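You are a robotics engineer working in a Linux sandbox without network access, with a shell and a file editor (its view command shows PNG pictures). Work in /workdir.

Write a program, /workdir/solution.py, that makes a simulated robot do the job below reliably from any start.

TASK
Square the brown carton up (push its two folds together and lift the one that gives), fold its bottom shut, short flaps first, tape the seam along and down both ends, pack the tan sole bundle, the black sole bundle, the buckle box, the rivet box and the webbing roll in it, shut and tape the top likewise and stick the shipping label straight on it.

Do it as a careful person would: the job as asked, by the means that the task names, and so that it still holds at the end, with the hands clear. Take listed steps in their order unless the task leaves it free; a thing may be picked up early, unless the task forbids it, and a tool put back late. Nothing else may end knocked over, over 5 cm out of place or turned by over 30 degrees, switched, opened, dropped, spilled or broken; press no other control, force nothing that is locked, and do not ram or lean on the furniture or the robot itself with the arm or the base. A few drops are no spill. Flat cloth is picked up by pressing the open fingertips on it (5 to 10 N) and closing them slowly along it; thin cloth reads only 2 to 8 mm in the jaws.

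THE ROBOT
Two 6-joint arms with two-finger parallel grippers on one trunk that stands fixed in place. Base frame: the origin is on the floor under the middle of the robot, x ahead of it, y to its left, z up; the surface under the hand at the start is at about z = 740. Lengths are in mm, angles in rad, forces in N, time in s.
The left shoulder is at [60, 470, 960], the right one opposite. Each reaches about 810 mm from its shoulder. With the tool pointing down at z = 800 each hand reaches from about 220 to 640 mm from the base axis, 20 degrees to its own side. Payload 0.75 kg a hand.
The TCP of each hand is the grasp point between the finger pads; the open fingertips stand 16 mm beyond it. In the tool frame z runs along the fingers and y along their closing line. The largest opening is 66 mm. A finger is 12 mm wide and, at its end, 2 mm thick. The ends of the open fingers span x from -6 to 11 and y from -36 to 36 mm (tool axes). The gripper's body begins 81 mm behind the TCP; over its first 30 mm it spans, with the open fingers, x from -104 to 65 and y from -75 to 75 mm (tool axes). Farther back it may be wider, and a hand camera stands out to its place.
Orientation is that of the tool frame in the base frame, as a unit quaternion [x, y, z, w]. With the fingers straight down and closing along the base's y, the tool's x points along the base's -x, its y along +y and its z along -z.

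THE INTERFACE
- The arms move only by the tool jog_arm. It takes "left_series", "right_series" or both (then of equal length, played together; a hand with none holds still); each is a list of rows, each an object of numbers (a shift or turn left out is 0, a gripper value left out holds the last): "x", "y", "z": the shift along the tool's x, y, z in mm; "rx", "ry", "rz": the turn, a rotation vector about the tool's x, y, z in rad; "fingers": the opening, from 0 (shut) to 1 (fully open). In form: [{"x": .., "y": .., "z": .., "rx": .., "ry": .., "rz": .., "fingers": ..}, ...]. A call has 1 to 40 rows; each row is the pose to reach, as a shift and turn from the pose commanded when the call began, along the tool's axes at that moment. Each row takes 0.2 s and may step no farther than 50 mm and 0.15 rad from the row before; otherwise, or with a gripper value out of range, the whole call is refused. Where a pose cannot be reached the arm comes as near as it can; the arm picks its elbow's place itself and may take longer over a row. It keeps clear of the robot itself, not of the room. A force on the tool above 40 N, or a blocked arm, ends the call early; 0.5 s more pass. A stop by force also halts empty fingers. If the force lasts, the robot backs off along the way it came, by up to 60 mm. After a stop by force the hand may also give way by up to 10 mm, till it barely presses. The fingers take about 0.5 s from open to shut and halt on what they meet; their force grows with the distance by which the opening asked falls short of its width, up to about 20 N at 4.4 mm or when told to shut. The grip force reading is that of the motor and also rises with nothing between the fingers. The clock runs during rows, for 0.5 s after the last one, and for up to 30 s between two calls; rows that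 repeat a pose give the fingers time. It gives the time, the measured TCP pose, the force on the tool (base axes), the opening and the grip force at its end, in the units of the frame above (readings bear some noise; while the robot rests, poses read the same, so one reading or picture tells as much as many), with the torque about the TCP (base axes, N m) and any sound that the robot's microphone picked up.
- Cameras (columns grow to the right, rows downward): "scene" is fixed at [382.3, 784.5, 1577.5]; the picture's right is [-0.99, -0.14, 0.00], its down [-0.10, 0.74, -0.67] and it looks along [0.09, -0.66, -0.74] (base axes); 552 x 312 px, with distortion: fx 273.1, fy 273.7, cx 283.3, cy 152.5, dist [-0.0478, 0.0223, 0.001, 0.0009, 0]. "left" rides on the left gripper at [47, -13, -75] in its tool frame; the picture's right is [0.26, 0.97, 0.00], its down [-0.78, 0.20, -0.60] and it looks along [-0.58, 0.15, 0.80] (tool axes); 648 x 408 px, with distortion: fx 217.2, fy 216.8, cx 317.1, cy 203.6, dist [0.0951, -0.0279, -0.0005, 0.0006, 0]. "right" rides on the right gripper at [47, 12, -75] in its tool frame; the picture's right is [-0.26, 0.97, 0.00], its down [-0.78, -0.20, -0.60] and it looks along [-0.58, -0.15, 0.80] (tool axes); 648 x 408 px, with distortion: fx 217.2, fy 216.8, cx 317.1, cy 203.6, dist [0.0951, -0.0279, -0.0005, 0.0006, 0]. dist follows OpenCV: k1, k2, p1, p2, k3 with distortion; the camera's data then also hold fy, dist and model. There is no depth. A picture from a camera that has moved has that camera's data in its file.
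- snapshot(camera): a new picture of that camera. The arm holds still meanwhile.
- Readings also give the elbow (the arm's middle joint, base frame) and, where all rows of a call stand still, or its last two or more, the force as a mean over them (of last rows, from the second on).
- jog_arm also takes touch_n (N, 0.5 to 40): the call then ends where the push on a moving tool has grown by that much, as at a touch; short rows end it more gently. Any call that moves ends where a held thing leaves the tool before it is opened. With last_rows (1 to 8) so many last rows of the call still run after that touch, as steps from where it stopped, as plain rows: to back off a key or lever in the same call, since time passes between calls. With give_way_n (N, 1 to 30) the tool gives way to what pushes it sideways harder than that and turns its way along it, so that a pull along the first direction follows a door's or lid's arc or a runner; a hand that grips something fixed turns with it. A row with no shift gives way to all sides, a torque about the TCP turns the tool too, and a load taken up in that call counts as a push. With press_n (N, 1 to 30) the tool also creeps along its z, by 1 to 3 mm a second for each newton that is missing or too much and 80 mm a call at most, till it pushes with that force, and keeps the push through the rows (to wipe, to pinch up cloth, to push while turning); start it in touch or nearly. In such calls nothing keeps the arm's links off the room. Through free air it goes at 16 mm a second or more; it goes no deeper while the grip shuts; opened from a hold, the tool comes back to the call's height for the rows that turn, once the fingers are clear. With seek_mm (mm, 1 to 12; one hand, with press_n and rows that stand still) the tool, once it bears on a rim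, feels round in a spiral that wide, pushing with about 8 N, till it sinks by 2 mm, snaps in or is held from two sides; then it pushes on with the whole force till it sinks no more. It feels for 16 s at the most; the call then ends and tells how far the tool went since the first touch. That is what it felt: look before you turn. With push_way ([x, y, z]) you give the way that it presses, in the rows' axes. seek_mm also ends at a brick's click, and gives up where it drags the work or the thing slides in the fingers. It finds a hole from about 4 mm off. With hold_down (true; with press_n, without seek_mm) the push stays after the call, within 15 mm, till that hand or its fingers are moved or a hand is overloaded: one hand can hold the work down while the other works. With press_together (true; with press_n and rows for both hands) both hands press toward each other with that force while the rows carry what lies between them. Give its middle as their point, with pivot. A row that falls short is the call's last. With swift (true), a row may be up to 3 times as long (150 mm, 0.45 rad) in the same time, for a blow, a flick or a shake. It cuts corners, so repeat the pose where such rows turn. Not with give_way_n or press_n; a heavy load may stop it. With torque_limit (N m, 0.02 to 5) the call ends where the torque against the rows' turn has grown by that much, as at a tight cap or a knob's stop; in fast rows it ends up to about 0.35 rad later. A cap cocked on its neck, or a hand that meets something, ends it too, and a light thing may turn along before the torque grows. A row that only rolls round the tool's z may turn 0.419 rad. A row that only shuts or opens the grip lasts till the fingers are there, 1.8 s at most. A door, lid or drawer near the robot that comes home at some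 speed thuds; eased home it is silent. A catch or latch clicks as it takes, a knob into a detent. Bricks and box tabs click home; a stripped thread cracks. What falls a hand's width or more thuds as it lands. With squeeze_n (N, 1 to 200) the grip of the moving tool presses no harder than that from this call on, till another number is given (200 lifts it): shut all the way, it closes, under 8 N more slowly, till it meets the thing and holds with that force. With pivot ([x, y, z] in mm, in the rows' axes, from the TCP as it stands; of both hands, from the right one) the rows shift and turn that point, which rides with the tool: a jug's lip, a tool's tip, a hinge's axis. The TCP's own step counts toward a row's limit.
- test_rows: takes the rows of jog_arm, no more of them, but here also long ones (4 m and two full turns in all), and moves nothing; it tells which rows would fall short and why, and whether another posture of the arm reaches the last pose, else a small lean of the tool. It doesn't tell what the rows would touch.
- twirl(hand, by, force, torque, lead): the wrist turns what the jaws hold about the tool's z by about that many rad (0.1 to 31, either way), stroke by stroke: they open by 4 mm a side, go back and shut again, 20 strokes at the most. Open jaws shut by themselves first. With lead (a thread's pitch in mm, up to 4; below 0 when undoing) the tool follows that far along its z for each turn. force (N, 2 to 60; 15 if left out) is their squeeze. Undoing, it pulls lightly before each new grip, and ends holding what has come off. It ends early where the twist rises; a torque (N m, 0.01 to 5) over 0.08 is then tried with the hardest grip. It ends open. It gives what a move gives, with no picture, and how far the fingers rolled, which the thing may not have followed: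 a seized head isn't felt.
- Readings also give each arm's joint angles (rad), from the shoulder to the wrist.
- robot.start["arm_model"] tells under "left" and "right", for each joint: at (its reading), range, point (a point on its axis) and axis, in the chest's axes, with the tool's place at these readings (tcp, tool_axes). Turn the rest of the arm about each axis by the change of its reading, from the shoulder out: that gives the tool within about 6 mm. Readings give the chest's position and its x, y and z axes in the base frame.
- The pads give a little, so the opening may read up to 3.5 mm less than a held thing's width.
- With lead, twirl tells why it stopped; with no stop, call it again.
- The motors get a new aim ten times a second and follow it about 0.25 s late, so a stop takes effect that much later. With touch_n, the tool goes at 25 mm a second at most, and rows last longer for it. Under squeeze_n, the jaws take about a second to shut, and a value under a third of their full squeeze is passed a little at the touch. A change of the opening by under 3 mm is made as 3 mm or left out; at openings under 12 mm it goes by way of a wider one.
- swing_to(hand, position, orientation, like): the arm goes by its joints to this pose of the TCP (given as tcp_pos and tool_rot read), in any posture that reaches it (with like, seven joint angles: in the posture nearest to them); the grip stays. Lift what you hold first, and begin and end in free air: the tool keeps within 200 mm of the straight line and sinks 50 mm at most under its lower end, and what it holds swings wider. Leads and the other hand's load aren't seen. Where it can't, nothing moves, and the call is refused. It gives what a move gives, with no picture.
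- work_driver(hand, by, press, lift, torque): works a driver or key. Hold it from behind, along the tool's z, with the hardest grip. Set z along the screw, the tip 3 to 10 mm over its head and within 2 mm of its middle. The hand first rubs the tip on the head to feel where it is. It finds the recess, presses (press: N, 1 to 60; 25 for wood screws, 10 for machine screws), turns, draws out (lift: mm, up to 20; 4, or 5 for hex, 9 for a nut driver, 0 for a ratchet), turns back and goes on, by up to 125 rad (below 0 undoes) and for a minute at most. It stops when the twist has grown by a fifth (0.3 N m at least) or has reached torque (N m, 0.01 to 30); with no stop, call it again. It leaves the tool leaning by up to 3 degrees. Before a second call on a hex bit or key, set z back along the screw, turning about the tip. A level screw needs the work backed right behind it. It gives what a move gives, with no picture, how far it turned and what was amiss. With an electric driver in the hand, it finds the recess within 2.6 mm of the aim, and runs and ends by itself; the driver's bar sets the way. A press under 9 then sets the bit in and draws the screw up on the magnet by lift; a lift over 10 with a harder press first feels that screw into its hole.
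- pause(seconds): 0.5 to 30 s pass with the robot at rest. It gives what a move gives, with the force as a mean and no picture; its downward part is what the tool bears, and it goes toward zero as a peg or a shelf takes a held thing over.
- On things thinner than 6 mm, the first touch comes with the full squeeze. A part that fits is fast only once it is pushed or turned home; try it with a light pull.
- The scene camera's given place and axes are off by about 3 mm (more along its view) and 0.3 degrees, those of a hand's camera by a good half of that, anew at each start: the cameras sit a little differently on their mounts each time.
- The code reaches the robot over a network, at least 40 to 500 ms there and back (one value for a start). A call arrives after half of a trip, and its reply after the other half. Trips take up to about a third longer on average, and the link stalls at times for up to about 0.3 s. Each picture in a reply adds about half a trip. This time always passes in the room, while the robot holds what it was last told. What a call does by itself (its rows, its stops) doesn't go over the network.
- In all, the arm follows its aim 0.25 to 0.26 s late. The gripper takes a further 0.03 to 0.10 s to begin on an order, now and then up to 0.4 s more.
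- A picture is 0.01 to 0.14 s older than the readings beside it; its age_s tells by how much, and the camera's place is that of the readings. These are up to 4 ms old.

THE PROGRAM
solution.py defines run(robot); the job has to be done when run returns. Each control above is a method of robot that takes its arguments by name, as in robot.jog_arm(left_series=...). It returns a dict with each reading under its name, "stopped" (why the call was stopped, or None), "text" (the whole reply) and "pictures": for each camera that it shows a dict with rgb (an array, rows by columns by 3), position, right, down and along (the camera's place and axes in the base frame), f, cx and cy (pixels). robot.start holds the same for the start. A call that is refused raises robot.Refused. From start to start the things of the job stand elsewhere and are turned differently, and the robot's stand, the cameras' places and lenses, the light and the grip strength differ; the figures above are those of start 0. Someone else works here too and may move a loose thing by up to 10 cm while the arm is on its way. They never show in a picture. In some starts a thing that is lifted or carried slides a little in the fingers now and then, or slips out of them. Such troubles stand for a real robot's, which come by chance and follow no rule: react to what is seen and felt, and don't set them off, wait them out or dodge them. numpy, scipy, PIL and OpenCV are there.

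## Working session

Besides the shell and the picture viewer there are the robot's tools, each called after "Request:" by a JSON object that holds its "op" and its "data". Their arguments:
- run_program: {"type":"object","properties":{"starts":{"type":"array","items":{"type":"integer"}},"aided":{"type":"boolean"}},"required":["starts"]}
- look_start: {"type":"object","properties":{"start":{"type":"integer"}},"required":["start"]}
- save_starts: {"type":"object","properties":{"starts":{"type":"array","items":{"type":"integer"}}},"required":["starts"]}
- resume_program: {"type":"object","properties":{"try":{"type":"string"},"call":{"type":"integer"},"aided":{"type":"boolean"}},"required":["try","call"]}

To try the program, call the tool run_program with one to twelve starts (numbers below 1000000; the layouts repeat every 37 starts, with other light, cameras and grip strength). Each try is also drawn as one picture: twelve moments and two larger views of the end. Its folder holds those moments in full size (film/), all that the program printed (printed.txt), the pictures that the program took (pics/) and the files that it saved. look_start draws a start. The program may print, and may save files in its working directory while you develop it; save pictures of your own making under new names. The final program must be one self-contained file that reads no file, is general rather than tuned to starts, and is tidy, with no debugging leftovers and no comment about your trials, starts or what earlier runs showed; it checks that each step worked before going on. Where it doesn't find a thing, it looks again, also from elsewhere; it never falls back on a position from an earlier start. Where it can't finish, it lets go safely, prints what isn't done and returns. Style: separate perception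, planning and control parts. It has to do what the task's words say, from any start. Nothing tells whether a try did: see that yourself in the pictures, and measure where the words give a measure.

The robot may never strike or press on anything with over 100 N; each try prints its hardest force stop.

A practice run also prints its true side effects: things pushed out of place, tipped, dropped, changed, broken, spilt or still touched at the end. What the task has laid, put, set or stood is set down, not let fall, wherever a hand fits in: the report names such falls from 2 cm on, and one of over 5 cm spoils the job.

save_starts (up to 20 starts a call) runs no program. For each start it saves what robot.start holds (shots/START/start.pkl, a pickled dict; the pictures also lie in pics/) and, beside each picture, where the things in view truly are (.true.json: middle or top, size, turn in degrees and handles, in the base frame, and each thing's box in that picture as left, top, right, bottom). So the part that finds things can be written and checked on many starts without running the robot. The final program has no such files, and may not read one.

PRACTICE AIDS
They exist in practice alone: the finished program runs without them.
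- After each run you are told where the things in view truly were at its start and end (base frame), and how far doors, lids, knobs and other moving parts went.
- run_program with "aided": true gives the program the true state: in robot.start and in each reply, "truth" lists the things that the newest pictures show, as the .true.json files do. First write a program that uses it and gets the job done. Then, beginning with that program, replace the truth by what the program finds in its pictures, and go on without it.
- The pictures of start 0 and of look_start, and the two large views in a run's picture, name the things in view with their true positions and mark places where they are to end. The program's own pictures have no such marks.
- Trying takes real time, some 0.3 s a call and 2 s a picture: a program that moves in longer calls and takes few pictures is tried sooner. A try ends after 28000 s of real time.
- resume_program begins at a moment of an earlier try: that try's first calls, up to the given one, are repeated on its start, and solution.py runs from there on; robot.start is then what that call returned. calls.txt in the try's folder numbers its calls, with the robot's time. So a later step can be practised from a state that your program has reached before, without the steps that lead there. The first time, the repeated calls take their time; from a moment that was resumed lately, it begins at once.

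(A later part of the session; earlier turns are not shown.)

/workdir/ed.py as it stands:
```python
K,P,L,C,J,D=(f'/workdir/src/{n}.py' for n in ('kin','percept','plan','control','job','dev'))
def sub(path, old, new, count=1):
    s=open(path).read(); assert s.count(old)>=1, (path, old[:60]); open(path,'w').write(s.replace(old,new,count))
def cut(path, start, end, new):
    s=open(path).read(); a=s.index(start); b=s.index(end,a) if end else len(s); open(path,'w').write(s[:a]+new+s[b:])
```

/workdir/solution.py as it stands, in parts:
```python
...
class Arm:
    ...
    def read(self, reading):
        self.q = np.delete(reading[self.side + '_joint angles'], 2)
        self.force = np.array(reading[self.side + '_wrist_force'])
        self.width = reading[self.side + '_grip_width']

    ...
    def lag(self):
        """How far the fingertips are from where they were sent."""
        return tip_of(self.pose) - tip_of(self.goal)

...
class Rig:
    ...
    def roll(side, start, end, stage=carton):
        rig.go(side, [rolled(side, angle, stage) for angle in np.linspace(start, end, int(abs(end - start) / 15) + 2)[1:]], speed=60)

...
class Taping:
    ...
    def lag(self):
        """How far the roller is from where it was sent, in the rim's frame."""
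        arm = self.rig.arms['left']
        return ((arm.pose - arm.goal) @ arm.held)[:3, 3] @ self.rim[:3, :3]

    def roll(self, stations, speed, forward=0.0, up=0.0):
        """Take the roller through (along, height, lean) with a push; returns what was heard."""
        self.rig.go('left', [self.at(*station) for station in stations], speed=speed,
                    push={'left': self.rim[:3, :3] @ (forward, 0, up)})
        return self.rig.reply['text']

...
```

```bash
cd /workdir && grep -n "^class \|^def " src/job.py src/control.py | head -150
```

```text
src/job.py:13:def look_from(rig, side, target, distance, elevation, azimuth):
src/job.py:19:def survey(rig):
src/job.py:43:def look_for(rig, name):
src/job.py:57:def home_in(rig, side, name, choose_grip, opening):
src/job.py:80:def carton_views(rig, *sides):
src/job.py:86:def inspect(rig):
src/job.py:104:def confirm(rig, *sides):
src/job.py:117:def make_way(rig, side, T):
src/job.py:123:def approach(rig, poses, width):
src/job.py:132:def pinch(rig, side, T, opening=30.0):
src/job.py:142:def release(rig, *sides, opening=18.0, back=50.0):
src/job.py:149:def shift_flat(rig, goal, force=6.0):
src/job.py:182:def open_tube(rig):
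src/job.py:238:def stand_carton(rig, spot):
src/job.py:276:def bend(rig, angles, rest, force, alongs=(0,), width=0.0):
src/job.py:310:def fold_short_flap(rig, name):
src/job.py:340:def fold_long_flaps(rig, goal):
src/job.py:383:def flip(rig, goals, force=8.0):
src/job.py:416:def pick_up(rig, side, name, choose_grip, opening, squeeze):
src/job.py:435:def gun_sits_well(rig):
src/job.py:453:def take_gun(rig):
src/job.py:463:def put_back(rig, side):
src/job.py:478:def put_in(rig):
src/job.py:496:def is_packed(rig, name):
src/job.py:508:def hold_down(rig, way, force=17.0):
src/job.py:516:def lift_off(rig, ways=((0, -30, 50),)):
src/job.py:524:def steady(rig, T):
src/job.py:530:class Taping:
src/job.py:620:def peel_label(rig):
src/job.py:641:def lay_label(rig):
src/job.py:656:def wipe_label(rig, label, force=5.0):
src/job.py:680:def square_up(rig):
src/job.py:697:def put_in_place(rig, spot, suits=lambda carton: True):
src/job.py:704:def longs_folded(carton):
src/job.py:710:def take_to_taping(rig):
src/job.py:721:def fold_shut(rig):
src/job.py:738:def bare_spots(rig):
src/job.py:745:def is_shut(rig):
src/job.py:749:def tape_seam(rig):
src/job.py:768:def turn_over(rig):
src/job.py:776:def open_wide(rig):
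src/job.py:783:def pack(rig, name):
src/job.py:802:def label_on_top(rig):
src/job.py:808:def stick_label(rig):
src/job.py:822:def clear_hands(rig):
src/job.py:827:def recover(rig):
src/job.py:858:def carry_out(rig, step, tries=4):
src/job.py:870:def run(robot):
src/control.py:15:def in_steps(ways, step, turn, least=1, about=TIP):
src/control.py:27:def row(change, fingers):
src/control.py:32:class Arm:
src/control.py:126:class Rig:
```

```bash
cd /workdir && sed -n 410,680p src/job.py
```

```text
    rig.move(**both([(shift(z=12) @ end, 180)]), speed=80)
    rig.set_down = {}
    rig.move(**both([(shift(z=-2) @ end, 180)]), speed=25)
    rig.move(**both(stages[-1:], 30), speed=60, push=NO_PUSH)


def pick_up(rig, side, name, choose_grip, opening, squeeze):
    bench, arm = rig.bench, rig.arms[side]
    expected = bench.places.get(name)
    cant, grip = home_in(rig, side, name, choose_grip, opening)
    moved = expected is None or np.linalg.norm((bench.places[name] - expected)[:3, 3]) > 25
    origin = bench.taken.get(name, bench.places[name] if moved else expected)
    (T, *way_up), way_back = ([lying @ cant @ grip, *lifting_way(bench, name, lying @ cant, grip)] for lying in (bench.places[name], origin))
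    rig.go(side, shift(z=30) @ T, speed=60, free=True)
    rig.settle(side)
    rig.go(side, T, speed=60, free=True)
    expect(np.linalg.norm(arm.lag) < 9 and arm.force[2] < 14, f'the fingers have landed on the {name}')
    rig.grip(squeeze, **{side: 0})
    expect(17 < arm.width < (27 if name == 'gun' else 62), f'the fingers have missed the {name}')
    arm.carry(name, inv(grip), way_back)
    bench.taken[name] = origin
    del bench.places[name]
    rig.go(side, way_up, speed=60)


def gun_sits_well(rig):
    """See with the right camera how the gun sits in the left hand, and allow for it if it has slid."""
    arm, views = rig.arms['left'], []
    expect(arm.width > 15, 'the gun has slipped from the fingers')
    for way in ((300, 15, 118), (330, 20, 95)):
        look_from(rig, 'right', place(arm.pose @ arm.held, (-130, 45, 0)), *way)
        views.append(rig.look('right'))
        seen = gun_in_hand(views, arm.pose @ arm.held)
        if seen is not None and np.all(np.abs((inv(seen) @ arm.pose @ arm.held)[:3, 3]) < (7, 5, 8)):
            break
    else:
        if seen is None:
            return False
        arm.carry('gun', inv(arm.pose) @ seen, [T @ arm.held @ inv(seen) @ arm.pose for T in arm.way_up])
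    grip = inv(arm.held)
    return grip[2, 3] < GUN_GRIP[2, 3] + 10 and grip[:3, 2] @ GUN_GRIP[:3, 2] > cos(12)


def take_gun(rig):
    """Pick the gun up, and once more if it does not sit well."""
    for last in (False, True):
        if not rig.arms['left'].holds:
            pick_up(rig, 'left', 'gun', lambda: (np.eye(4), GUN_GRIP), 46, 200)
        if gun_sits_well(rig) or last:
            return
        put_back(rig, 'left')


def put_back(rig, side):
    """Lay the gun, or one of the goods, down where it was first taken from."""
    arm = rig.arms[side]
    T, *way_up = arm.way_up
    rig.travel(side, way_up[-1])
    rig.settle(side)
    rig.go(side, [*way_up[:0:-1], shift(z=8) @ T], speed=60)
    rig.go(side, shift(z=-3) @ T, speed=20)
    rig.bench.places[arm.holds] = rig.bench.taken.pop(arm.holds)
    arm.carry()
    rig.go(side, T, rows=2)
    rig.grip(**{side: min(66, arm.width + 24)})
    rig.go(side, shift(z=50) @ T, speed=80)


def put_in(rig):
    """Lower what the right hand holds into the carton until it bears on something, and let it go."""
    bench, arm, name = rig.bench, rig.arms['right'], rig.arms['right'].holds
    above, *way, put = packing_way(bench, name, inv(arm.held))
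    rig.travel('right', above)
    rig.settle('right')
    confirm(rig, 'right')
    rig.go('right', way[0], speed=100, free=True)
    for T in (between(*way, 0.5), way[1], put):
        rig.go('right', T, speed=40)
        if arm.lag[2] > 8:
            break
    expect(arm.width > 15, f'the {name} has slipped from the fingers')
    arm.carry()
    rig.grip(right=min(66, arm.width + 14))
    rig.go('right', [T @ shift(z=-25), above], free=True)


def is_packed(rig, name):
    """Look into the carton for one of the goods, and note it if it is there."""
    bench = rig.bench
    for way in (None, *FROM_ABOVE[:2]):
        if way:
            look_from(rig, 'right', bench.carton.rim[:3, 3], *way)
        if lies_in(rig.look('right'), bench.carton, name):
            bench.packed[name] = inv(bench.carton.rim) @ slot(bench.carton, name)
            return True
    return False


def hold_down(rig, way, force=17.0):
    """Lean on the carton's top with the right fingertips, so that it does not slide."""
    T = way[-1]
    rig.set_down = {'right': [shift(z=8) @ T, shift(z=60) @ T]}
    rig.go('right', way, speed=35)
    rig.go('right', T, push={'right': (0, 0, -force)})


def lift_off(rig, ways=((0, -30, 50),)):
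    """Take the right hand off the carton and on by one of some shifts in the rim's frame."""
    T, rig.set_down = rig.arms['right'].goal, {}
    rig.go('right', shift(z=8) @ T, speed=40, push=NO_PUSH)
    ends = [shift(*rig.bench.carton.rim[:3, :3] @ way) @ T for way in ways]
    rig.go('right', choose('right', ends, lambda end: [end], [], 0, what='draw back'))


def steady(rig, T):
    """Bring the shut right hand in from the side and hold the carton down with it."""
    rig.travel('right', shift(*rig.bench.carton.rim[:3, :3] @ (0, -30, 50)) @ T, 0)
    hold_down(rig, [shift(z=12) @ T, T])


class Taping:
    """Runs the gun up the right end, along the seam and down the left end while the right hand holds the carton.

    The tape takes only close to the seam, and snaps audibly as it is cut."""

    WALL, TOP = LENGTH / 2 + CARD + ROLLER, ROLLER + 2.5

    def __init__(self, rig):
        self.rig, self.bench = rig, rig.bench
        self.rim = rig.bench.carton.rim @ shift(y=-8 if rig.bench.carton.legs else -4)  # the carton gives way as it is held down

    def at(self, along, height, lean):
        aside = np.interp(along, (-120, -96), (10, 0))  # the arm swerves as it pushes on the right end
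        return self.rim @ shift(y=aside) @ gun_at(along, height, lean) @ inv(self.rig.arms['left'].held)

    def lag(self):
        """How far the roller is from where it was sent, in the rim's frame."""
        arm = self.rig.arms['left']
        return ((arm.pose - arm.goal) @ arm.held)[:3, 3] @ self.rim[:3, :3]

    def roll(self, stations, speed, forward=0.0, up=0.0):
        """Take the roller through (along, height, lean) with a push; returns what was heard."""
        self.rig.go('left', [self.at(*station) for station in stations], speed=speed,
                    push={'left': self.rim[:3, :3] @ (forward, 0, up)})
        return self.rig.reply['text'].partition('heard:')[2]

    def press_on_end(self, along, height, lean, forward, up=0.0):
        """Set the roller on an end wall, and only then press it on."""
        self.roll([(along, height, lean)], 20)
        self.roll([(along, height, lean)], 20, forward, up)

    def shut_flaps(self):
        above, *way = holding_shut(self.bench)
        self.rig.travel('right', above, 66)
        self.rig.settle('right')
        confirm(self.rig, 'right')
        hold_down(self.rig, way)
        expect(self.rig.arms['right'].lag[2] < 6, 'the long flaps do not go down')
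        self.bench.carton = self.bench.carton.changed(dict.fromkeys(WALLS, 90.0))

    def up(self):
        self.rig.travel('left', self.at(-150, -43, 0))
        self.rig.go('left', self.at(-138, -43, 0), speed=40, free=True)
        self.rig.settle('left')
        self.press_on_end(-self.WALL, -43, 0, 9)
        self.roll([(-self.WALL, -20, 0)], 30, 9, 2)
        self.roll([(-self.WALL, 2, 0)], 30, 6, 2)
        self.roll([(-121, 12, 2), (-112, 18, 4)], 25, 2)
        for along in (-96, -84):
            self.roll([(along, 19, 5)], 30)
            self.roll([(along, self.TOP, 5)], 25, 0, -9)
            self.roll([(-70, self.TOP, 5)], 30, 0, -10)
            if self.lag()[0] > -18:
                return
            self.roll([(-108, 24, 5)], 40)
        raise Trouble('the roller does not get over the edge')

    def along(self):
        passing = [box for along in (-75, -20, 40) for box in boxes_of('gun', self.rim @ gun_at(along, 14, 8))]
        beside = choose('right', steadying(self.bench.carton), lambda T: [T], self.bench.obstacles() + passing, 0, 20, 'hold the carton')
        lift_off(self.rig, ((10, -120, 25), (-15, -120, 20), (-40, -115, 15)))
        steady(self.rig, beside)
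        top = self.TOP
        for along, lean, speed, force in ((0, 10, 50, 9), (50, 24, 50, 9), (90, 35, 40, 9), (108, 60, 30, 8)):
            top = np.clip(top + self.lag()[2], self.TOP - 8, self.TOP)  # a roller that runs low presses too lightly
            self.roll([(along, top, lean)], speed, 0, -force)

    def down(self):
        self.roll([(120, 11, 74)], 25, 0, -5)
        for wall in self.WALL + vec(0, 10, 20):
            self.roll([(wall + 8, 6, 77), (wall + 8, -12, 77)], 30)
            if self.lag()[2] < 12:
                break
        self.press_on_end(wall, -12, 77, -10, -2)
        self.roll([(wall, -36, 77)], 15, -10, -2)
        low = -38 - np.clip(self.lag()[2], 0, 12)
        self.roll([(wall, low, 77)], 15, -10, -2)
        self.roll([(wall, low, 50)], 40, -5)
        for lean in (42, 37, 32, 27):
            wall += np.clip(self.lag()[0] + 9, -10, 0)
            if 'snap' in self.roll([(wall + 0.4 * (44 - lean), low - 1, lean)], 25, -6):
                break
        self.roll([(self.WALL + 32, low - 1, lean)], 40)

    def run(self):
        for stage in (self.shut_flaps, self.up, self.along, self.down):
            stage()
        lift_off(self.rig)


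def peel_label(rig):
    """Pinch the label's loose end and draw it off its feeder."""
    bench, arm = rig.bench, rig.arms['left']
    seen = None
    if 'label' in bench.places:
        look_from(rig, 'left', bench.places['label'][:3, 3], 190, 70, 180)
        seen = refine([rig.look('left')], 'label', bench.places.pop('label'))
    if seen is None:
        look_for(rig, 'label')
    bench.feeder = E = bench.places.setdefault('label', seen)
    rig.travel('left', E @ LABEL_GRIP @ shift(z=-45), 24)
    rig.settle('left')
    rig.go('left', E @ LABEL_GRIP, speed=40, free=True)
    rig.settle('left')
    rig.grip(left=0)
    arm.carry('label', inv(LABEL_GRIP) @ shift(-44) @ ry(24) @ shift(44))
    del bench.places['label']
    rig.go('left', [E @ shift(back, 0, up) @ LABEL_GRIP for back, up in ((-15, 4), (-35, 12), (-55, 30), (-70, 55), (-70, 100))],
           speed=30)


def lay_label(rig):
    """Set the hanging label's free end on the carton's top, lay the rest down after it and slip the fingers out."""
    carton, arm = rig.bench.carton, rig.arms['left']
    rig.travel('left', label_at(carton, -25, 115, 20))
    rig.go('left', label_at(carton, -25, 100, 20), free=True)
    rig.settle('left')
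    confirm(rig, 'right')
    rig.go('left', [label_at(carton, *station) for station in ((-25, 78, 20), (-37, 60, 20), (-48, 38, 20), (-54, 22, 22), (-56, 12, 24))],
           speed=30)
    arm.carry()
    rig.go('left', label_at(carton, -56, 17, 24), fingers=14, rows=4)
    rig.go('left', label_at(carton, -76, 17, 24), speed=20)
    rig.go('left', label_at(carton, -100, 30, 24), speed=30)


def wipe_label(rig, label, force=5.0):
    """Stroke the label down with the shut fingertips, from its middle towards its ends, while the carton is held."""
    lanes = [[(0, across), (way * 52, across)] for across in (0, 15, -15, 30, -30) for way in (1, -1)]

    def pose(pointing, spot, off=0.0):
        return touching(pointing, place(label, (*spot, 0)), vec(0, 0, -1), off)

    beside = choose('right', steadying(rig.bench.carton), lambda T: [T], rig.bench.obstacles(), 0, 20, 'hold the carton')
    pointing = choose('left', pointings((0, 15, 30)), lambda pointing: [pose(pointing, lane[1], 12) for lane in lanes[-4:]],
                      rig.bench.obstacles() + hand_boxes(beside, 16), 0, what='wipe the label')
    make_way(rig, 'left', beside)
    steady(rig, beside)
    rig.travel('left', pose(pointing, (0, 0), 25), 0)
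    rig.go('left', pose(pointing, (0, 0)), speed=30)
    rig.go('left', pose(pointing, (0, 0)), push={'left': (0, 0, -force)})
    rig.go('left', [pose(pointing, spot) for lane in lanes for spot in (*lane, lane[0])], speed=70)
    rig.go('left', pose(pointing, lanes[-1][0], 30), speed=60, push=NO_PUSH)
    lift_off(rig)


# ======================================================================
# The job.  Each step begins with a look, so that it can be taken up again after trouble.
# ======================================================================

def square_up(rig):
```

```bash
cd /workdir && sed -n 680,880p src/job.py
```

```text
def square_up(rig):
    bench = rig.bench
    tube = inspect(rig) if rig.again else bench.carton
    if isinstance(tube, Tube) and tube.shear < 40:
        for _ in range(4):
            goal = opening_place(bench, tube)
            if tube.shear > 8 or tube.near(goal, 18, 8) and hook_room(bench, tube) > min(5, hook_room(bench, goal) - 4):
                break
            shift_flat(rig, goal)
            tube = inspect(rig)
        open_tube(rig)
        expect(inspect(rig).shear > 35, 'the tube has fallen flat again')
    if isinstance(bench.carton, Tube):
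        stand_carton(rig, folding_place(bench, Carton(0, 0, 0, 80)))
        expect(not isinstance(inspect(rig), Tube), 'the carton has not been stood up')


def put_in_place(rig, spot, suits=lambda carton: True):
    """See to it that the open carton stands at a place."""
    for _ in range(2):
        if not (inspect(rig).near(spot, 12, 6) and suits(rig.bench.carton)):
            stand_carton(rig, spot)


def longs_folded(carton):
    """Whether the long flaps lean in far enough to keep the short ones down."""
    least, most = sorted(carton.flaps[name] for name in LONG)
    return least > 20 or least > 10 and most > 28


def take_to_taping(rig):
    """See to it that the long flaps are folded and the carton stands where the gun can follow its seam."""
    for last in (False, False, True):
        carton = inspect(rig)
        goal = taping_place(rig.bench, carton)
        if longs_folded(carton) and carton.near(goal, 25, 8) and gun_reaches(carton):
            return
        expect(not last, 'the long flaps do not stay folded')
        fold_long_flaps(rig, goal)


def fold_shut(rig):
    bench = rig.bench
    if max(inspect(rig).flaps[name] for name in LONG) < 25 and not bench.packed:
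        put_in_place(rig, folding_place(bench, bench.carton))
    for name in SHORT:
        flaps = inspect(rig).flaps
        if flaps[name] < 50:
            if rig.again or not all(-14 < flaps[long] < (3 if bench.packed else 9) for long in LONG):
                bend(rig, (20, -15), -4, 4, width=54)
                if inspect(rig).legs:
                    put_in_place(rig, folding_place(bench, bench.carton))
            rig.again = False
            fold_short_flap(rig, name)
            expect(inspect(rig).flaps[name] > 50, f'the {name} short flap has sprung back')
    take_to_taping(rig)


def bare_spots(rig):
    """How many places along the seam and down its ends show no tape, and how many show some."""
    carton = inspect(rig)
    contrasts = tape_contrasts(rig.bench.views, carton)
    return np.sum(contrasts < 0.09), np.sum(contrasts > 0.2)


def is_shut(rig):
    return min(inspect(rig).flaps[name] for name in LONG) > 75 and bare_spots(rig)[1] > 1


def tape_seam(rig):
    bench = rig.bench
    for _ in range(4):
        if not is_shut(rig):
            bench.carton = bench.carton.changed({name: min(bench.carton.flaps[name], 52) for name in LONG})
            take_to_taping(rig)
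            if min(inspect(rig).flaps[name] for name in LONG) < 47:
                bend(rig, (92,), 51, 7, (35, -35))
            expect(gun_reaches(inspect(rig)), 'the carton has turned out of reach of the gun')
        elif not bare_spots(rig)[0]:
            return
        take_gun(rig)
        Taping(rig).run()
        put_back(rig, 'left')
    expect(is_shut(rig), 'the tape does not hold the seam')
    if bare_spots(rig)[0]:
        print('Not done: the tape seems to leave a part of a seam bare')


def turn_over(rig):
    carton = inspect(rig)
    if carton.legs:
        spot = packing_place(rig.bench)
        flip(rig, [spot] + [free_place(rig.bench, spot, (x, -45, yaw)) for yaw in (90, 102, 114) for x in (380, 420)])
        expect(not inspect(rig).legs, 'the carton has not been turned over')


def open_wide(rig):
    put_in_place(rig, packing_place(rig.bench), partial(packing_room, rig.bench))
    if max(inspect(rig).flaps[name] for name in LONG) > -32:
        bend(rig, (-80,), -41, 6, width=36)
        expect(max(inspect(rig).flaps[name] for name in LONG) < -28, 'the long flaps have sprung back')


def pack(rig, name):
    bench = rig.bench

    def choose_grip():
        return packing_grip(bench, name, bench.carton)[0]

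    if rig.again:
        inspect(rig)
    if name in bench.places and not choose_grip():
        open_wide(rig)
    rig.travel('left', home('left'))
    if not rig.arms['right'].holds:
        if name in bench.taken and name not in bench.places and is_packed(rig, name):
            return
        pick_up(rig, 'right', name, choose_grip, 66, 12)
    put_in(rig)
    expect(is_packed(rig, name), f'the {name} is not to be seen in the carton')


def label_on_top(rig):
    """The label's pose on the carton's top, or None."""
    carton = inspect(rig)
    return refine(rig.bench.views, 'label', carton.rim @ shift(-5, LABEL_ACROSS - 2, CARD / 2), (16, 10, 6, 3))


def stick_label(rig):
    label = label_on_top(rig)
    if label is None:
        if not rig.arms['left'].holds:
            peel_label(rig)
        lay_label(rig)
        label = label_on_top(rig)
    expect(label is not None, 'the label is not on the carton')
    wipe_label(rig, label)
    label = label_on_top(rig)
    if label is None or abs(wrap(heading(label) - rig.bench.carton.yaw, 180)) > 6:
        print('Not done: the label does not seem to be straight')


def clear_hands(rig):
    for side in SIDE:
        rig.travel(side, home(side))


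def recover(rig):
    """After trouble: set down what the hands hold, but for the label, and draw them back.

    The gun leaves first while the carton is still held, for the tape may be uncut."""
    way_down, rig.set_down = rig.set_down, {}
    if way_down and rig.arms['left'].holds == 'gun':
        with suppress(Trouble):
            rig.travel('left', rig.arms['left'].resting)
    with suppress(Trouble):
        if len(way_down) < 2:
            rig.move(**{side: arm.goal for side, arm in rig.arms.items()}, push={side: (0, 0, 0) for side in SIDE if side not in way_down})
        if way_down:
            rig.move(**way_down, speed=60, push=NO_PUSH if len(way_down) == 1 else None)
    for side, arm in reversed(rig.arms.items()):
        with suppress(Trouble):
            if arm.holds not in (None, 'label'):
                rig.wait(1.5)
                if arm.width > 12:
                    put_back(rig, side)
                    continue
                arm.carry()
            if not arm.holds:
                release(rig, side, opening=min(66, arm.width + 16))


STEPS = [('finding the things', survey), ('squaring the carton up', square_up), ('folding the bottom shut', fold_shut),
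         ('taping the bottom', tape_seam), ('turning the carton over', turn_over), ('opening the top wide', open_wide),
         *[(f'packing the {name}', partial(pack, name=name)) for name in GOODS],
         ('shutting the top', fold_shut), ('taping the top', tape_seam), ('sticking the label on', stick_label)]


def carry_out(rig, step, tries=4):
    for attempt in range(tries):
        try:
            rig.again = attempt > 0
            step(rig)
            return True
        except Trouble as trouble:
            print(f'Trouble: {trouble}')
            recover(rig)
    return False


def run(robot):
    rig = Rig(robot)
    for done, (_, step) in enumerate(STEPS):
        if not carry_out(rig, step):
            print('Not done:', ', '.join(what for what, _ in STEPS[done:]))
            break
    if rig.bench:
        carry_out(rig, clear_hands)
```

```bash
cd /workdir && cat src/control.py
```

```text
# ======================================================================
# Control: soft arms made to follow poses
# ======================================================================

FRICTION_BAND = vec(0.005, 0.010, 0.008, 0.003, 0.0023, 0.005)
SAG = np.array([[0, 0, 0, 0], [0.0165, 0.010, 0.0024, 0], [0, 0.0098, 0.0022, 0],
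                [0, 0, 0.009, 0], [0, 0, 0.005, 0], [0, 0, 0, 0]])
COMPLIANCE = vec(0.0105, 0.0035, 0.003, 0.022, 0.0125, 0.012)
LOADS = {'gun': (4.0, (-130, 45, 0)), 'label': (0.0, (0, 0, 0))}
ROW_TIME, ROW_SHIFT, ROW_TURN, LONGEST_SHIFT, LONGEST_TURN = 0.2, 32.0, 0.10, 46.0, 0.14


def in_steps(ways, step, turn, least=1, about=TIP):
    """Equally long lists of poses, filled in alike so that no step is longer than given."""
    filled = {side: way[:1] for side, way in ways.items()}
    for k in range(len(next(iter(ways.values()))) - 1):
        gaps = np.array([as_six(inv(way[k]) @ way[k + 1]) for way in ways.values()])
        count = max(least, int(np.ceil(max(np.linalg.norm(gaps[:, :3], axis=1).max() / step,
                                           np.linalg.norm(gaps[:, 3:], axis=1).max() / turn))))
        for side, way in ways.items():
            filled[side] += [between(way[k], way[k + 1], i / count, about) for i in range(1, count + 1)]
    return filled


def row(change, fingers):
    values = dict(zip(('x', 'y', 'z', 'rx', 'ry', 'rz'), as_six(change).tolist()))
    return values if fingers is None else {**values, 'fingers': float(np.clip(fingers / 66.0, 0, 1))}


class Arm:
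    """One arm: turns wanted tool poses into commands that allow for sag and joint friction."""

    def __init__(self, side, reading):
        self.side = side
        self.offset = np.zeros(6)
        self.bias = np.zeros(6)
        self.way = np.zeros(6)
        self.push = np.zeros(3)
        self.goal, self.adrift = None, False
        self.carry()
        self.read(reading)
        self.rejoin()

    def read(self, reading):
        self.q = np.delete(reading[self.side + '_joint angles'], 2)
        self.force = np.array(reading[self.side + '_wrist_force'])
        self.width = reading[self.side + '_grip_width']

    def sag(self, q):
        """How far the joints yield to gravity, to the load and to the push that the hand is to give."""
        axes, points, links = joint_axes(self.side, q)
        torque = (np.cross(axes, place(links[3], self.push_at) - points) @ self.push
                  + np.cross(axes, place(links[3], self.weight_at) - points)[:, 2] * self.weight) / 1000
        return (SAG * gravity_levers(self.side, q)).sum(1) - COMPLIANCE * torque

    @property
    def pose(self):
        """Where the tool is believed to be."""
        return forward(self.side, self.q + self.offset)

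    @property
    def lag(self):
        """How far the fingertips are from where they were sent."""
        return tip_of(self.pose) - tip_of(self.goal)

    def boxes(self):
        """Boxes round the arm and what it holds."""
        return (hand_boxes(self.pose, self.width) + limb_solids(self.side, self.q)[:2]
                + [place(self.pose, box) for box in self.load])

    def carry(self, name=None, held=np.eye(4), way_up=()):
        """Tell what the hand has taken, that thing's pose in the tool's frame, and the hand's way up from where it belongs."""
        self.holds, self.held, self.way_up = name, held, way_up
        self.resting = way_up[-1] if name == 'gun' else home(self.side)
        self.weight, middle = LOADS.get(name, (1.5 * bool(name), (0, 0, 18)))
        self.weight_at, self.push_at = place(held, middle), held[:3, 3] if name == 'gun' else vec(0, 0, TIP)

    @property
    def load(self):
        return boxes_of(self.holds, self.held) if self.holds else []

    def rejoin(self, command=None):
        """Take the present place as the goal, as after a stop."""
        self.goal, self.q_goal = self.pose, self.q.copy()
        self.command = forward(self.side, self.aim(self.q)) if command is None else command
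        self.push = np.zeros(3)

    def aim(self, q):
        """The joint command that brings the readings to q."""
        return q - self.sag(q) + FRICTION_BAND * self.way + self.bias

    def postures(self, poses):
        """The joint readings to aim for along a list of poses."""
        q, found = self.q_goal + self.offset, []
        for T in poses:
            after = nearest_posture(self.side, T, q)
            if after is None or joint_margin(after) < 0.03 or np.abs(after - q).max() > 0.9:
                raise Trouble(f'the {self.side} arm cannot reach {np.round(T[:3, 3])}')
            q = after
            found.append(q - self.offset)
        return found

    def commands(self, poses, pushes):
        """The poses to command, beginning with the present command, for the hand to pass through these."""
        found = [self.command]
        for T, q, self.push in zip(poses, self.postures(poses), pushes):
            self.way = np.clip(self.way + (q - self.q_goal) / 0.0015, -1, 1)
            self.goal, self.q_goal, self.command = T, q, forward(self.side, self.aim(q))
            found.append(self.command)
        return found

    def correct(self, offset, base):
        """From now on take the joints to stand this much beyond their readings, and the shoulder to be at `base`."""
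        self.command = base @ inv(STANDS[self.side]) @ self.command
        self.offset, STANDS[self.side] = offset, base
        self.goal = forward(self.side, self.q_goal + offset)

    def learn(self, gain):
        """Fold the error left after a move through free air into later commands."""
        self.bias += gain * np.clip(self.q_goal - self.q, -0.05, 0.05) * (np.abs(self.way) == 1)
        self.q_goal = self.q.copy()


class Rig:
    """Both arms and the cameras."""

    def __init__(self, robot):
        self.robot = robot
        self.arms = {side: Arm(side, robot.start) for side in SIDE}
        self.eyes = Eyes(self.arms)
        self.reply = robot.start
        self.bench = None
        self.set_down, self.again = {}, False

    def take(self, reply):
        self.reply = reply
        for arm in self.arms.values():
            arm.read(reply)

    def look(self, camera):
        return self.eyes.view(camera, self.robot.snapshot(camera=camera)['pictures'][camera])

    def calibrate(self, views, things, reaches):
        """Fit the errors of the arms and cameras to views of some things; returns the poses of those."""
        things = self.eyes.calibrate(views, things, reaches)
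        for side, arm in self.arms.items():
            error = self.eyes.errors[side]
            arm.correct(np.radians(error[Eyes.JOINTS]), stand(side, error[Eyes.STAND]))
        return things

    def play(self, tracks, fingers=None, push=None, **options):
        """Run equally long lists of poses, one row each.

        `push` gives, for a hand, the force that it is to exert by the last row, or one for each row."""
        fingers = fingers if isinstance(fingers, dict) else dict.fromkeys(tracks, fingers)
        for side, track in tracks.items():
            self.arms[side].postures(track)
        ways = {}
        for side, track in tracks.items():
            arm = self.arms[side]
            wanted = np.array((push or {}).get(side, arm.push), float)
            ways[side] = arm.commands(track, wanted if wanted.ndim == 2 else np.linspace(arm.push, wanted, len(track) + 1)[1:])
        ways = in_steps(ways, LONGEST_SHIFT, LONGEST_TURN, about=0)
        for first in range(0, len(next(iter(ways.values()))) - 1, 40):
            series = {side + '_series': [row(inv(way[first]) @ T, fingers.get(side)) for T in way[first + 1:first + 41]]
                      for side, way in ways.items()}
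            try:
                self.take(self.robot.jog_arm(**series, **options))
            except self.robot.Refused as refusal:
                for side, way in ways.items():
                    self.arms[side].rejoin(way[first])
                raise Trouble(f'a move was refused: {refusal}')
            stopped = self.reply['stopped'] or ('short of its goal' if 'out of reach' in self.reply['text'] else None)
            if stopped:
                for side in tracks:
                    self.arms[side].rejoin()
                    self.arms[side].adrift = True
                raise Trouble(f'a move was stopped: {stopped}')

    def move(self, left=None, right=None, speed=160.0, free=False, fingers=None, rows=1, push=None, **options):
        """Go through waypoints with one hand or both in step; `free` says that nothing is touched at the end."""
        ways = {side: way if isinstance(way, list) else [way]
                for side, way in (('left', left), ('right', right)) if way is not None}
        count = max(len(way) for way in ways.values())
        ways = {side: [self.arms[side].goal] + way + way[-1:] * (count - len(way)) for side, way in ways.items()}
        step = min(ROW_SHIFT, speed * ROW_TIME)
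        change = max([np.linalg.norm(force - self.arms[side].push) for side, force in (push or {}).items()], default=0)
        ways = in_steps(ways, step, min(ROW_TURN, step / 100), max(rows, int(change / count / 3) + 1))
        self.play({side: way[1:] for side, way in ways.items()}, fingers, push, **options)
        for side in ways if free else ():
            self.arms[side].learn(0.7)

    def go(self, side, way, **options):
        self.move(**{side: way}, **options)

    def travel(self, side, T, fingers=None):
        """Go round all that is known to a pose in free air."""
        arm, other = self.arms[side], self.arms[OTHER[side]]
        widths = arm.width, arm.width if fingers is None else fingers
        shapes = [thinned(np.concatenate([hand_points(np.eye(4), width)] + [skin(box, 12.0) for box in arm.load]), 12.0)
                  for width in widths]
        out, rest = route(side, arm.q_goal + arm.offset, posture(side, T), shapes, self.bench.obstacles() + other.boxes(), arm.resting)
        if len(out) > 2 and (arm.adrift or abs(widths[0] - widths[1]) > 4):
            self.follow(side, out)
            out = out[-1:]
        self.anchor(side)
        self.follow(side, out + rest[1:], fingers)
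        self.anchor(side)
        arm.learn(0.7)

    def anchor(self, side):
        """Rows only tell changes, and a stop leaves it unknown what they start from; so give the pose outright, in free air."""
        arm = self.arms[side]
        if arm.adrift:
            T = stand(side) @ inv(STANDS[side]) @ arm.command
            with suppress(self.robot.Refused):
                self.take(self.robot.swing_to(hand=side, position=T[:3, 3].tolist(), like=list(self.reply[side + '_joint angles']),
                                              orientation=Rotation.from_matrix(T[:3, :3]).as_quat().tolist()))
                arm.adrift = bool(self.reply['stopped'])

    def follow(self, side, way, fingers=None):
        """Pass through postures at an even pace."""
        poses = [forward(side, q) for q in way]
        steps = np.array([as_six(inv(A) @ B) for A, B in zip(poses, poses[1:])])
        rows = np.r_[0, np.cumsum(np.maximum(np.linalg.norm(steps[:, :3], axis=1) / ROW_SHIFT,
                                             np.linalg.norm(steps[:, 3:], axis=1) / ROW_TURN))]
        times = np.linspace(0, rows[-1], int(rows[-1]) + 2)[1:]
        track = [forward(side, q) for q in np.column_stack([np.interp(times, rows, joint) for joint in np.transpose(way)])]
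        self.play({side: track}, fingers, {side: np.zeros((len(track), 3))})

    def settle(self, *sides):
        """Work off the remaining error of hands that hang free."""
        for _ in range(3):
            late = [side for side in sides if np.linalg.norm(self.arms[side].lag) > 1.5]
            if not late:
                break
            self.move(**{side: self.arms[side].goal for side in late}, free=True)

    def rehearse(self, starts, ends, tolerance=1.0, speed=25.0):
        """Repeat a short approach through free air, correcting it each time, until it ends at the right height."""
        for _ in range(5):
            self.move(**{side: [starts[side], ends[side]] for side in ends}, speed=speed)
            if all(abs(self.arms[side].lag[2]) < tolerance for side in ends):
                break
            for side in ends:
                self.arms[side].learn(0.9)

    def wait(self, seconds):
        self.take(self.robot.pause(seconds=seconds))

    def grip(self, squeeze=200.0, **widths):
        """Open or shut hands and wait until the fingers have come to rest."""
        for _ in range(4):
            before = {side: self.arms[side].width for side in widths}
            self.take(self.robot.jog_arm(**{side + '_series': [row(np.eye(4), width)] * 2 for side, width in widths.items()},
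                                         squeeze_n=squeeze))
            if all(min(abs(self.arms[side].width - value) for value in (before[side], widths[side] or -9)) < 1.5 for side in widths):
                break
```

```bash
cd /workdir && cat t68.py; echo ------; cat t69.py; echo ------; python3 t68.py '105_*' | head -60
```

```text
from t67 import *
P=table(sys.argv[1:])
for kind in 'LU':
    rows=[]
    for p in P:
        if p['kind']!=kind or not p['tape'] or abs(p['dh'])>3: continue
        R=p['rolls']; j=[i for i,r in enumerate(R) if r['lean']>70 and r['p'][2]<-25][0]; m=[i for i,r in enumerate(R) if 29<r['lean']<45][0]
        rows.append([R[i]['y'] for i in (0,1,2,3,4,m-2,m-1,m,m+1,j-1,j,j+2)])
    print(kind,len(rows),'   set press -20 +2 edge top -70 90 108 farpress -36 lean50'); print(np.nanpercentile(rows,[5,50,95],axis=0).round())
------
from t67 import *
P=table(['08[56]_*','090_*','093_*','098_*','10[135]_*'])
rows=[]
for p in P:
    R=p['rolls']
    if not p['tape']: continue
    rows.append((R[2]['lag'][0],p['run'][:3]+p['run'][9:]+p['kind'],'lag',[int(r['lag'][0]) for r in R[1:4]],'F',[int(r['F'][0]) for r in R[:4]],'w',R[2]['w'],'x',[int(r['t'][0]) for r in R[:4]],'z',[int(r['t'][2]) for r in R[:4]],'y',[int(r['y']) for r in R[1:3]],[r['heard'].replace('rip','r').replace('snap','S').replace(', ','') for r in R[:7]],''.join('.' if v<0.09 else '#' for v in p['tape'][:3])))
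rows.sort(key=lambda r:-r[0])
for k,r in enumerate(rows):
    if k<14 or '.' in r[-1] or k%20==0: print(*[str(x).replace(', ',' ').replace("'",'') if not isinstance(x,list) or not isinstance(x[0],str) else '|'.join(x) for x in r[1:]])
print(np.percentile([r[0] for r in rows],[0,10,50,90,100]))
------
L 9    set press -20 +2 edge top -70 90 108 farpress -36 lean50
[[ -2.  -9. -11. -11.  -6.  -8.  -5.  -3.  -2.  -5.  -6.  -7.]
 [  4.   2.  -2.  -7.  -2.  -2.   0.  -0.  -0.  -2.   1.  -2.]
 [  9.   4.   3.  -1.   4.   5.   5.   4.   4.  14.  19.  19.]]
U 9    set press -20 +2 edge top -70 90 108 farpress -36 lean50
[[  0.  -4.  -8. -10.  -7.  -6.  -1.  -2.  -2.  -2.  -1.  -3.]
 [  4.   1.  -2.  -5.  -1.  -0.   2.   2.   3.   2.   3.  -0.]
 [  8.   4.   2.  -2.   2.   4.   6.   5.   5.   8.  14.  15.]]
```

```bash
cd /workdir && diff keep/src_102/job.py src/job.py; diff keep/src_102/percept.py src/percept.py; diff keep/src_102/plan.py src/plan.py; diff keep/src_102/control.py src/control.py; diff keep/src_102/kin.py src/kin.py; cat b.sh fb.sh
```

```text
533c533
<     The tape rips audibly as it comes off the roll and snaps as it is cut."""
---
>     The tape takes only close to the seam, and snaps audibly as it is cut."""
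539c539
<         self.rim = rig.bench.carton.rim @ shift(y=-5 if rig.bench.carton.legs else -2)  # the carton gives way as it is held down
---
>         self.rim = rig.bench.carton.rim @ shift(y=-8 if rig.bench.carton.legs else -4)  # the carton gives way as it is held down
542c542,543
<         return self.rim @ gun_at(along, height, lean) @ inv(self.rig.arms['left'].held)
---
>         aside = np.interp(along, (-120, -96), (10, 0))  # the arm swerves as it pushes on the right end
>         return self.rim @ shift(y=aside) @ gun_at(along, height, lean) @ inv(self.rig.arms['left'].held)
553c554
<         return self.rig.reply['text']
---
>         return self.rig.reply['text'].partition('heard:')[2]
556c557
<         """Set the roller on an end wall and go on until tape comes off; returns how far along that was."""
---
>         """Set the roller on an end wall, and only then press it on."""
558,561c559
<         for along in along + np.sign(forward) * vec(0, 4, 8):
<             if 'rip' in self.roll([(along, height, lean)], 20, forward, up):
<                 break
<         return along
---
>         self.roll([(along, height, lean)], 20, forward, up)
576,578c574,576
<         wall = self.press_on_end(-self.WALL, -43, 0, 9)
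<         self.roll([(wall, -20, 0)], 30, 9, 2)
<         self.roll([(wall, 2, 0)], 30, 6, 2)
---
>         self.press_on_end(-self.WALL, -43, 0, 9)
>         self.roll([(-self.WALL, -20, 0)], 30, 9, 2)
>         self.roll([(-self.WALL, 2, 0)], 30, 6, 2)
594,595c592,595
<         self.roll([(0, self.TOP, 10), (90, self.TOP, 35)], 50, 0, -9)
<         self.roll([(108, self.TOP, 60)], 30, 0, -8)
---
>         top = self.TOP
>         for along, lean, speed, force in ((0, 10, 50, 9), (50, 24, 50, 9), (90, 35, 40, 9), (108, 60, 30, 8)):
>             top = np.clip(top + self.lag()[2], self.TOP - 8, self.TOP)  # a roller that runs low presses too lightly
>             self.roll([(along, top, lean)], speed, 0, -force)
603c603
<         wall = self.press_on_end(wall, -12, 77, -10, -2)
---
>         self.press_on_end(wall, -12, 77, -10, -2)
751c751
<     for _ in range(3):
---
>     for _ in range(4):
530,531c530,531
<             for start in product((0, 12, -12, 24, 36), (0, -12, -24), (0, 8, -8, 18, -18))]
<     start, p, tally = max(fits, key=lambda found: found[2][..., 1].sum() * (0.85 if any(found[0]) else 1))
---
>             for start in product((0, 12, -12, 24, 36), (0, 7, -7, -14, -24), (0, 8, -8, 18, -18))]
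>     start, p, tally = max(fits, key=lambda found: np.prod(found[2][..., 1].sum(axis=0) + 3))  # both parts have to agree
#!/bin/bash
# build dev solution: parts + dev + stdin
cd /workdir; cat > exp.py; cat src/kin.py $(ls src/percept.py src/plan.py 2>/dev/null) src/control.py $(ls src/job.py 2>/dev/null) src/dev.py exp.py > solution.py
#!/bin/bash
cd /workdir; cat src/kin.py src/percept.py src/plan.py src/control.py src/job.py > solution.py; python3 -c "import ast,sys; ast.parse(open('solution.py').read())" && wc solution.py
```

```bash
cd /workdir && python3 t69.py | cut -c1-200; cat t67.py
```

```text
090265U lag [24 27 27] F [-7 -9 -5 -3] w 24.1 x [-126 -125 -125 -115] z [-38 -41 -16 11] y [-11 -11] |r||r|||r ###
105265L lag [22 27 26] F [-7 -9 0 4] w 24.1 x [-125 -126 -127 -123] z [-49 -54 -25 7] y [-9 -11] ||r||r|| ###
098442L lag [23 26 39] F [-7 -11 1 1] w 23.8 x [-125 -126 -126 -87] z [-41 -42 -8 17] y [0 -3] |r|r||||r ###
101464U lag [21 26 26] F [-7 -8 -4 -2] w 23.7 x [-125 -126 -127 -125] z [-43 -46 -22 1] y [-17 -17] |r|r|r|||r ###
105265U lag [24 26 25] F [-6 -9 -5 -2] w 23.8 x [-127 -126 -124 -126] z [-45 -51 -25 -3] y [-3 -6] |r|||||Sr ..#
090242U lag [20 25 26] F [-6 -8 -5 -3] w 23.6 x [-126 -124 -125 -126] z [-44 -47 -24 -2] y [-16 -14] |r||r|r|| ###
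090265L lag [24 25 35] F [-8 -10 1 -2] w 23.8 x [-128 -126 -125 -87] z [-35 -38 -4 20] y [-9 -13] |r||||| ###
098442L lag [22 25 25] F [-7 -8 -2 3] w 23.5 x [-126 -124 -125 -117] z [-49 -51 -27 10] y [-12 -16] ||r||r|| ###
101464L lag [22 25 24] F [-6 -10 -4 2] w 23.7 x [-126 -126 -125 -125] z [-45 -48 -24 4] y [-11 -12] |r||r|r|| ###
105265L lag [20 25 25] F [-7 -8 -2 2] w 23.8 x [-128 -126 -126 -115] z [-38 -41 -11 13] y [-4 -8] |r|||||Sr ..#
105265U lag [20 25 23] F [-7 -8 -4 -3] w 23.8 x [-127 -126 -126 -117] z [-40 -43 -19 10] y [2 0] |||r|||r ###
105442L lag [23 25 39] F [-6 -10 1 6] w 23.5 x [-126 -125 -124 -87] z [-42 -45 -12 16] y [4 1] |r|r||r||r ###
090265U lag [21 24 24] F [-7 -9 -5 -2] w 23.8 x [-129 -125 -127 -125] z [-47 -50 -28 -4] y [-20 -19] ||r||||Sr ..#
098442U lag [19 24 24] F [-7 -10 -7 -3] w 23.5 x [-125 -125 -125 -118] z [-41 -43 -18 8] y [-16 -15] |r|r|r|||r ###
103502L lag [20 23 23] F [-7 -9 -4 -1] w 23.8 x [-127 -126 -125 -118] z [-44 -47 -22 9] y [-7 -9] |r|r||r|| ###
101464U lag [17 22 20] F [-7 -9 -5 -1] w 23.0 x [-131 -125 -127 -117] z [-40 -40 -19 9] y [-15 -17] |r|||||Sr ..#
101474L lag [15 18 38] F [-8 -10 -2 6] w 22.4 x [-128 -124 -125 -90] z [-40 -41 -13 17] y [-6 -9] |r|r||||r ###
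105474U lag [11 15 20] F [-6 -7 -6 -3] w 22.4 x [-128 -126 -124 -115] z [-42 -44 -20 10] y [4 2] |r|r|r|||r ###
101474U lag [11 12 21] F [-6 -8 -6 -3] w 22.0 x [-127 -126 -124 -114] z [-39 -41 -15 12] y [-6 -7] |r|r||||r ###
103490U lag [9 12 15] F [-5 -10 -5 -4] w 22.0 x [-126 -124 -126 -122] z [-43 -44 -20 5] y [-19 -23] ||||||r ..#
[11. 12. 17. 25. 27.]
from vlib import *
from t65 import passes
import os
def table(pats):
    out=[]
    for pat in pats:
      for run in sorted(glob.glob('/workdir/runs/'+pat)):
        if not os.path.exists(run+'/log.txt'): continue
        P=[p for p in passes(run) if len(p['rolls'])>12 and p['tape'] is not None]
        if not P: continue
        lg=pickle.load(open(run+'/log.pkl','rb')); truth={}; at={}
        for e in lg:
            now={t['name']:t for t in e['reply'].get('truth',[])}; truth=dict(truth,**now); at[e['n']]=(now,truth)
        for p in P:
            for r in p['rolls']:
                spy.now,spy.truth=at[r['n']]; t=spy.now.get('red tape gun'); c=tbox(); r['y']=r['tw']=np.nan
                if t and c:
                    c0,h=(place(inv(c.rim),q) for q in (t['centre'],t['handles'][0]))
                    r['y']=c0[1]+(c0[1]-h[1])*141/93; r['tw']=np.degrees((c0[1]-h[1])/93)
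            out.append(p)
    return out
if __name__=='__main__':
    P=table(sys.argv[1:]); rows=[]
    for p in P:
        R=p['rolls']; j=[i for i,r in enumerate(R) if r['lean']>70 and r['p'][2]<-25][0]; m=[i for i,r in enumerate(R) if 28<r['lean']<45][0]; u=[i for i,r in enumerate(R) if r['p'][2]>-30][0]
        rows.append((R[0]['y'],R[u-1]['y'],R[u]['y'],R[m]['y'],R[j]['y'],R[u-1]['t'][2],R[u-1]['tw'],p['run'][:3]+p['run'][9:]+p['kind'],[r['heard'].count('rip') for r in R[1:u+3]],''.join('.' if v<0.09 else '#' for v in p['tape']) or 'open'))
    print(np.nanpercentile([r[:7] for r in rows],[0,10,50,90,100],axis=0).T.round())
    rows.sort(key=lambda r:r[2])
    for k,r in enumerate(rows):
        if k<9 or k>len(rows)-4 or set(r[-1])!={'#'}: print(np.round(r[:7]),*r[7:])
```

```bash
cd /workdir && python3 - <<'E'
from ed import *
sub(J,"""        self.roll([(-self.WALL, -20, 0)], 30, 9, 2)
        self.roll([(-self.WALL, 2, 0)], 30, 6, 2)
""","""        deeper = np.clip(self.lag()[0] - 14, 0, 10)  # a gun that gives in the grip presses too lightly
        self.roll([(deeper - self.WALL, -38, 0), (deeper - self.WALL, -20, 0)], 30, 9, 2)
        self.roll([(deeper / 2 - self.WALL, 2, 0)], 30, 6, 2)
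""")
E
./b.sh <<'E'
AID=False
E
python3 -c "import ast; ast.parse(open('/workdir/solution.py').read())"
```

```text
(no output)
```

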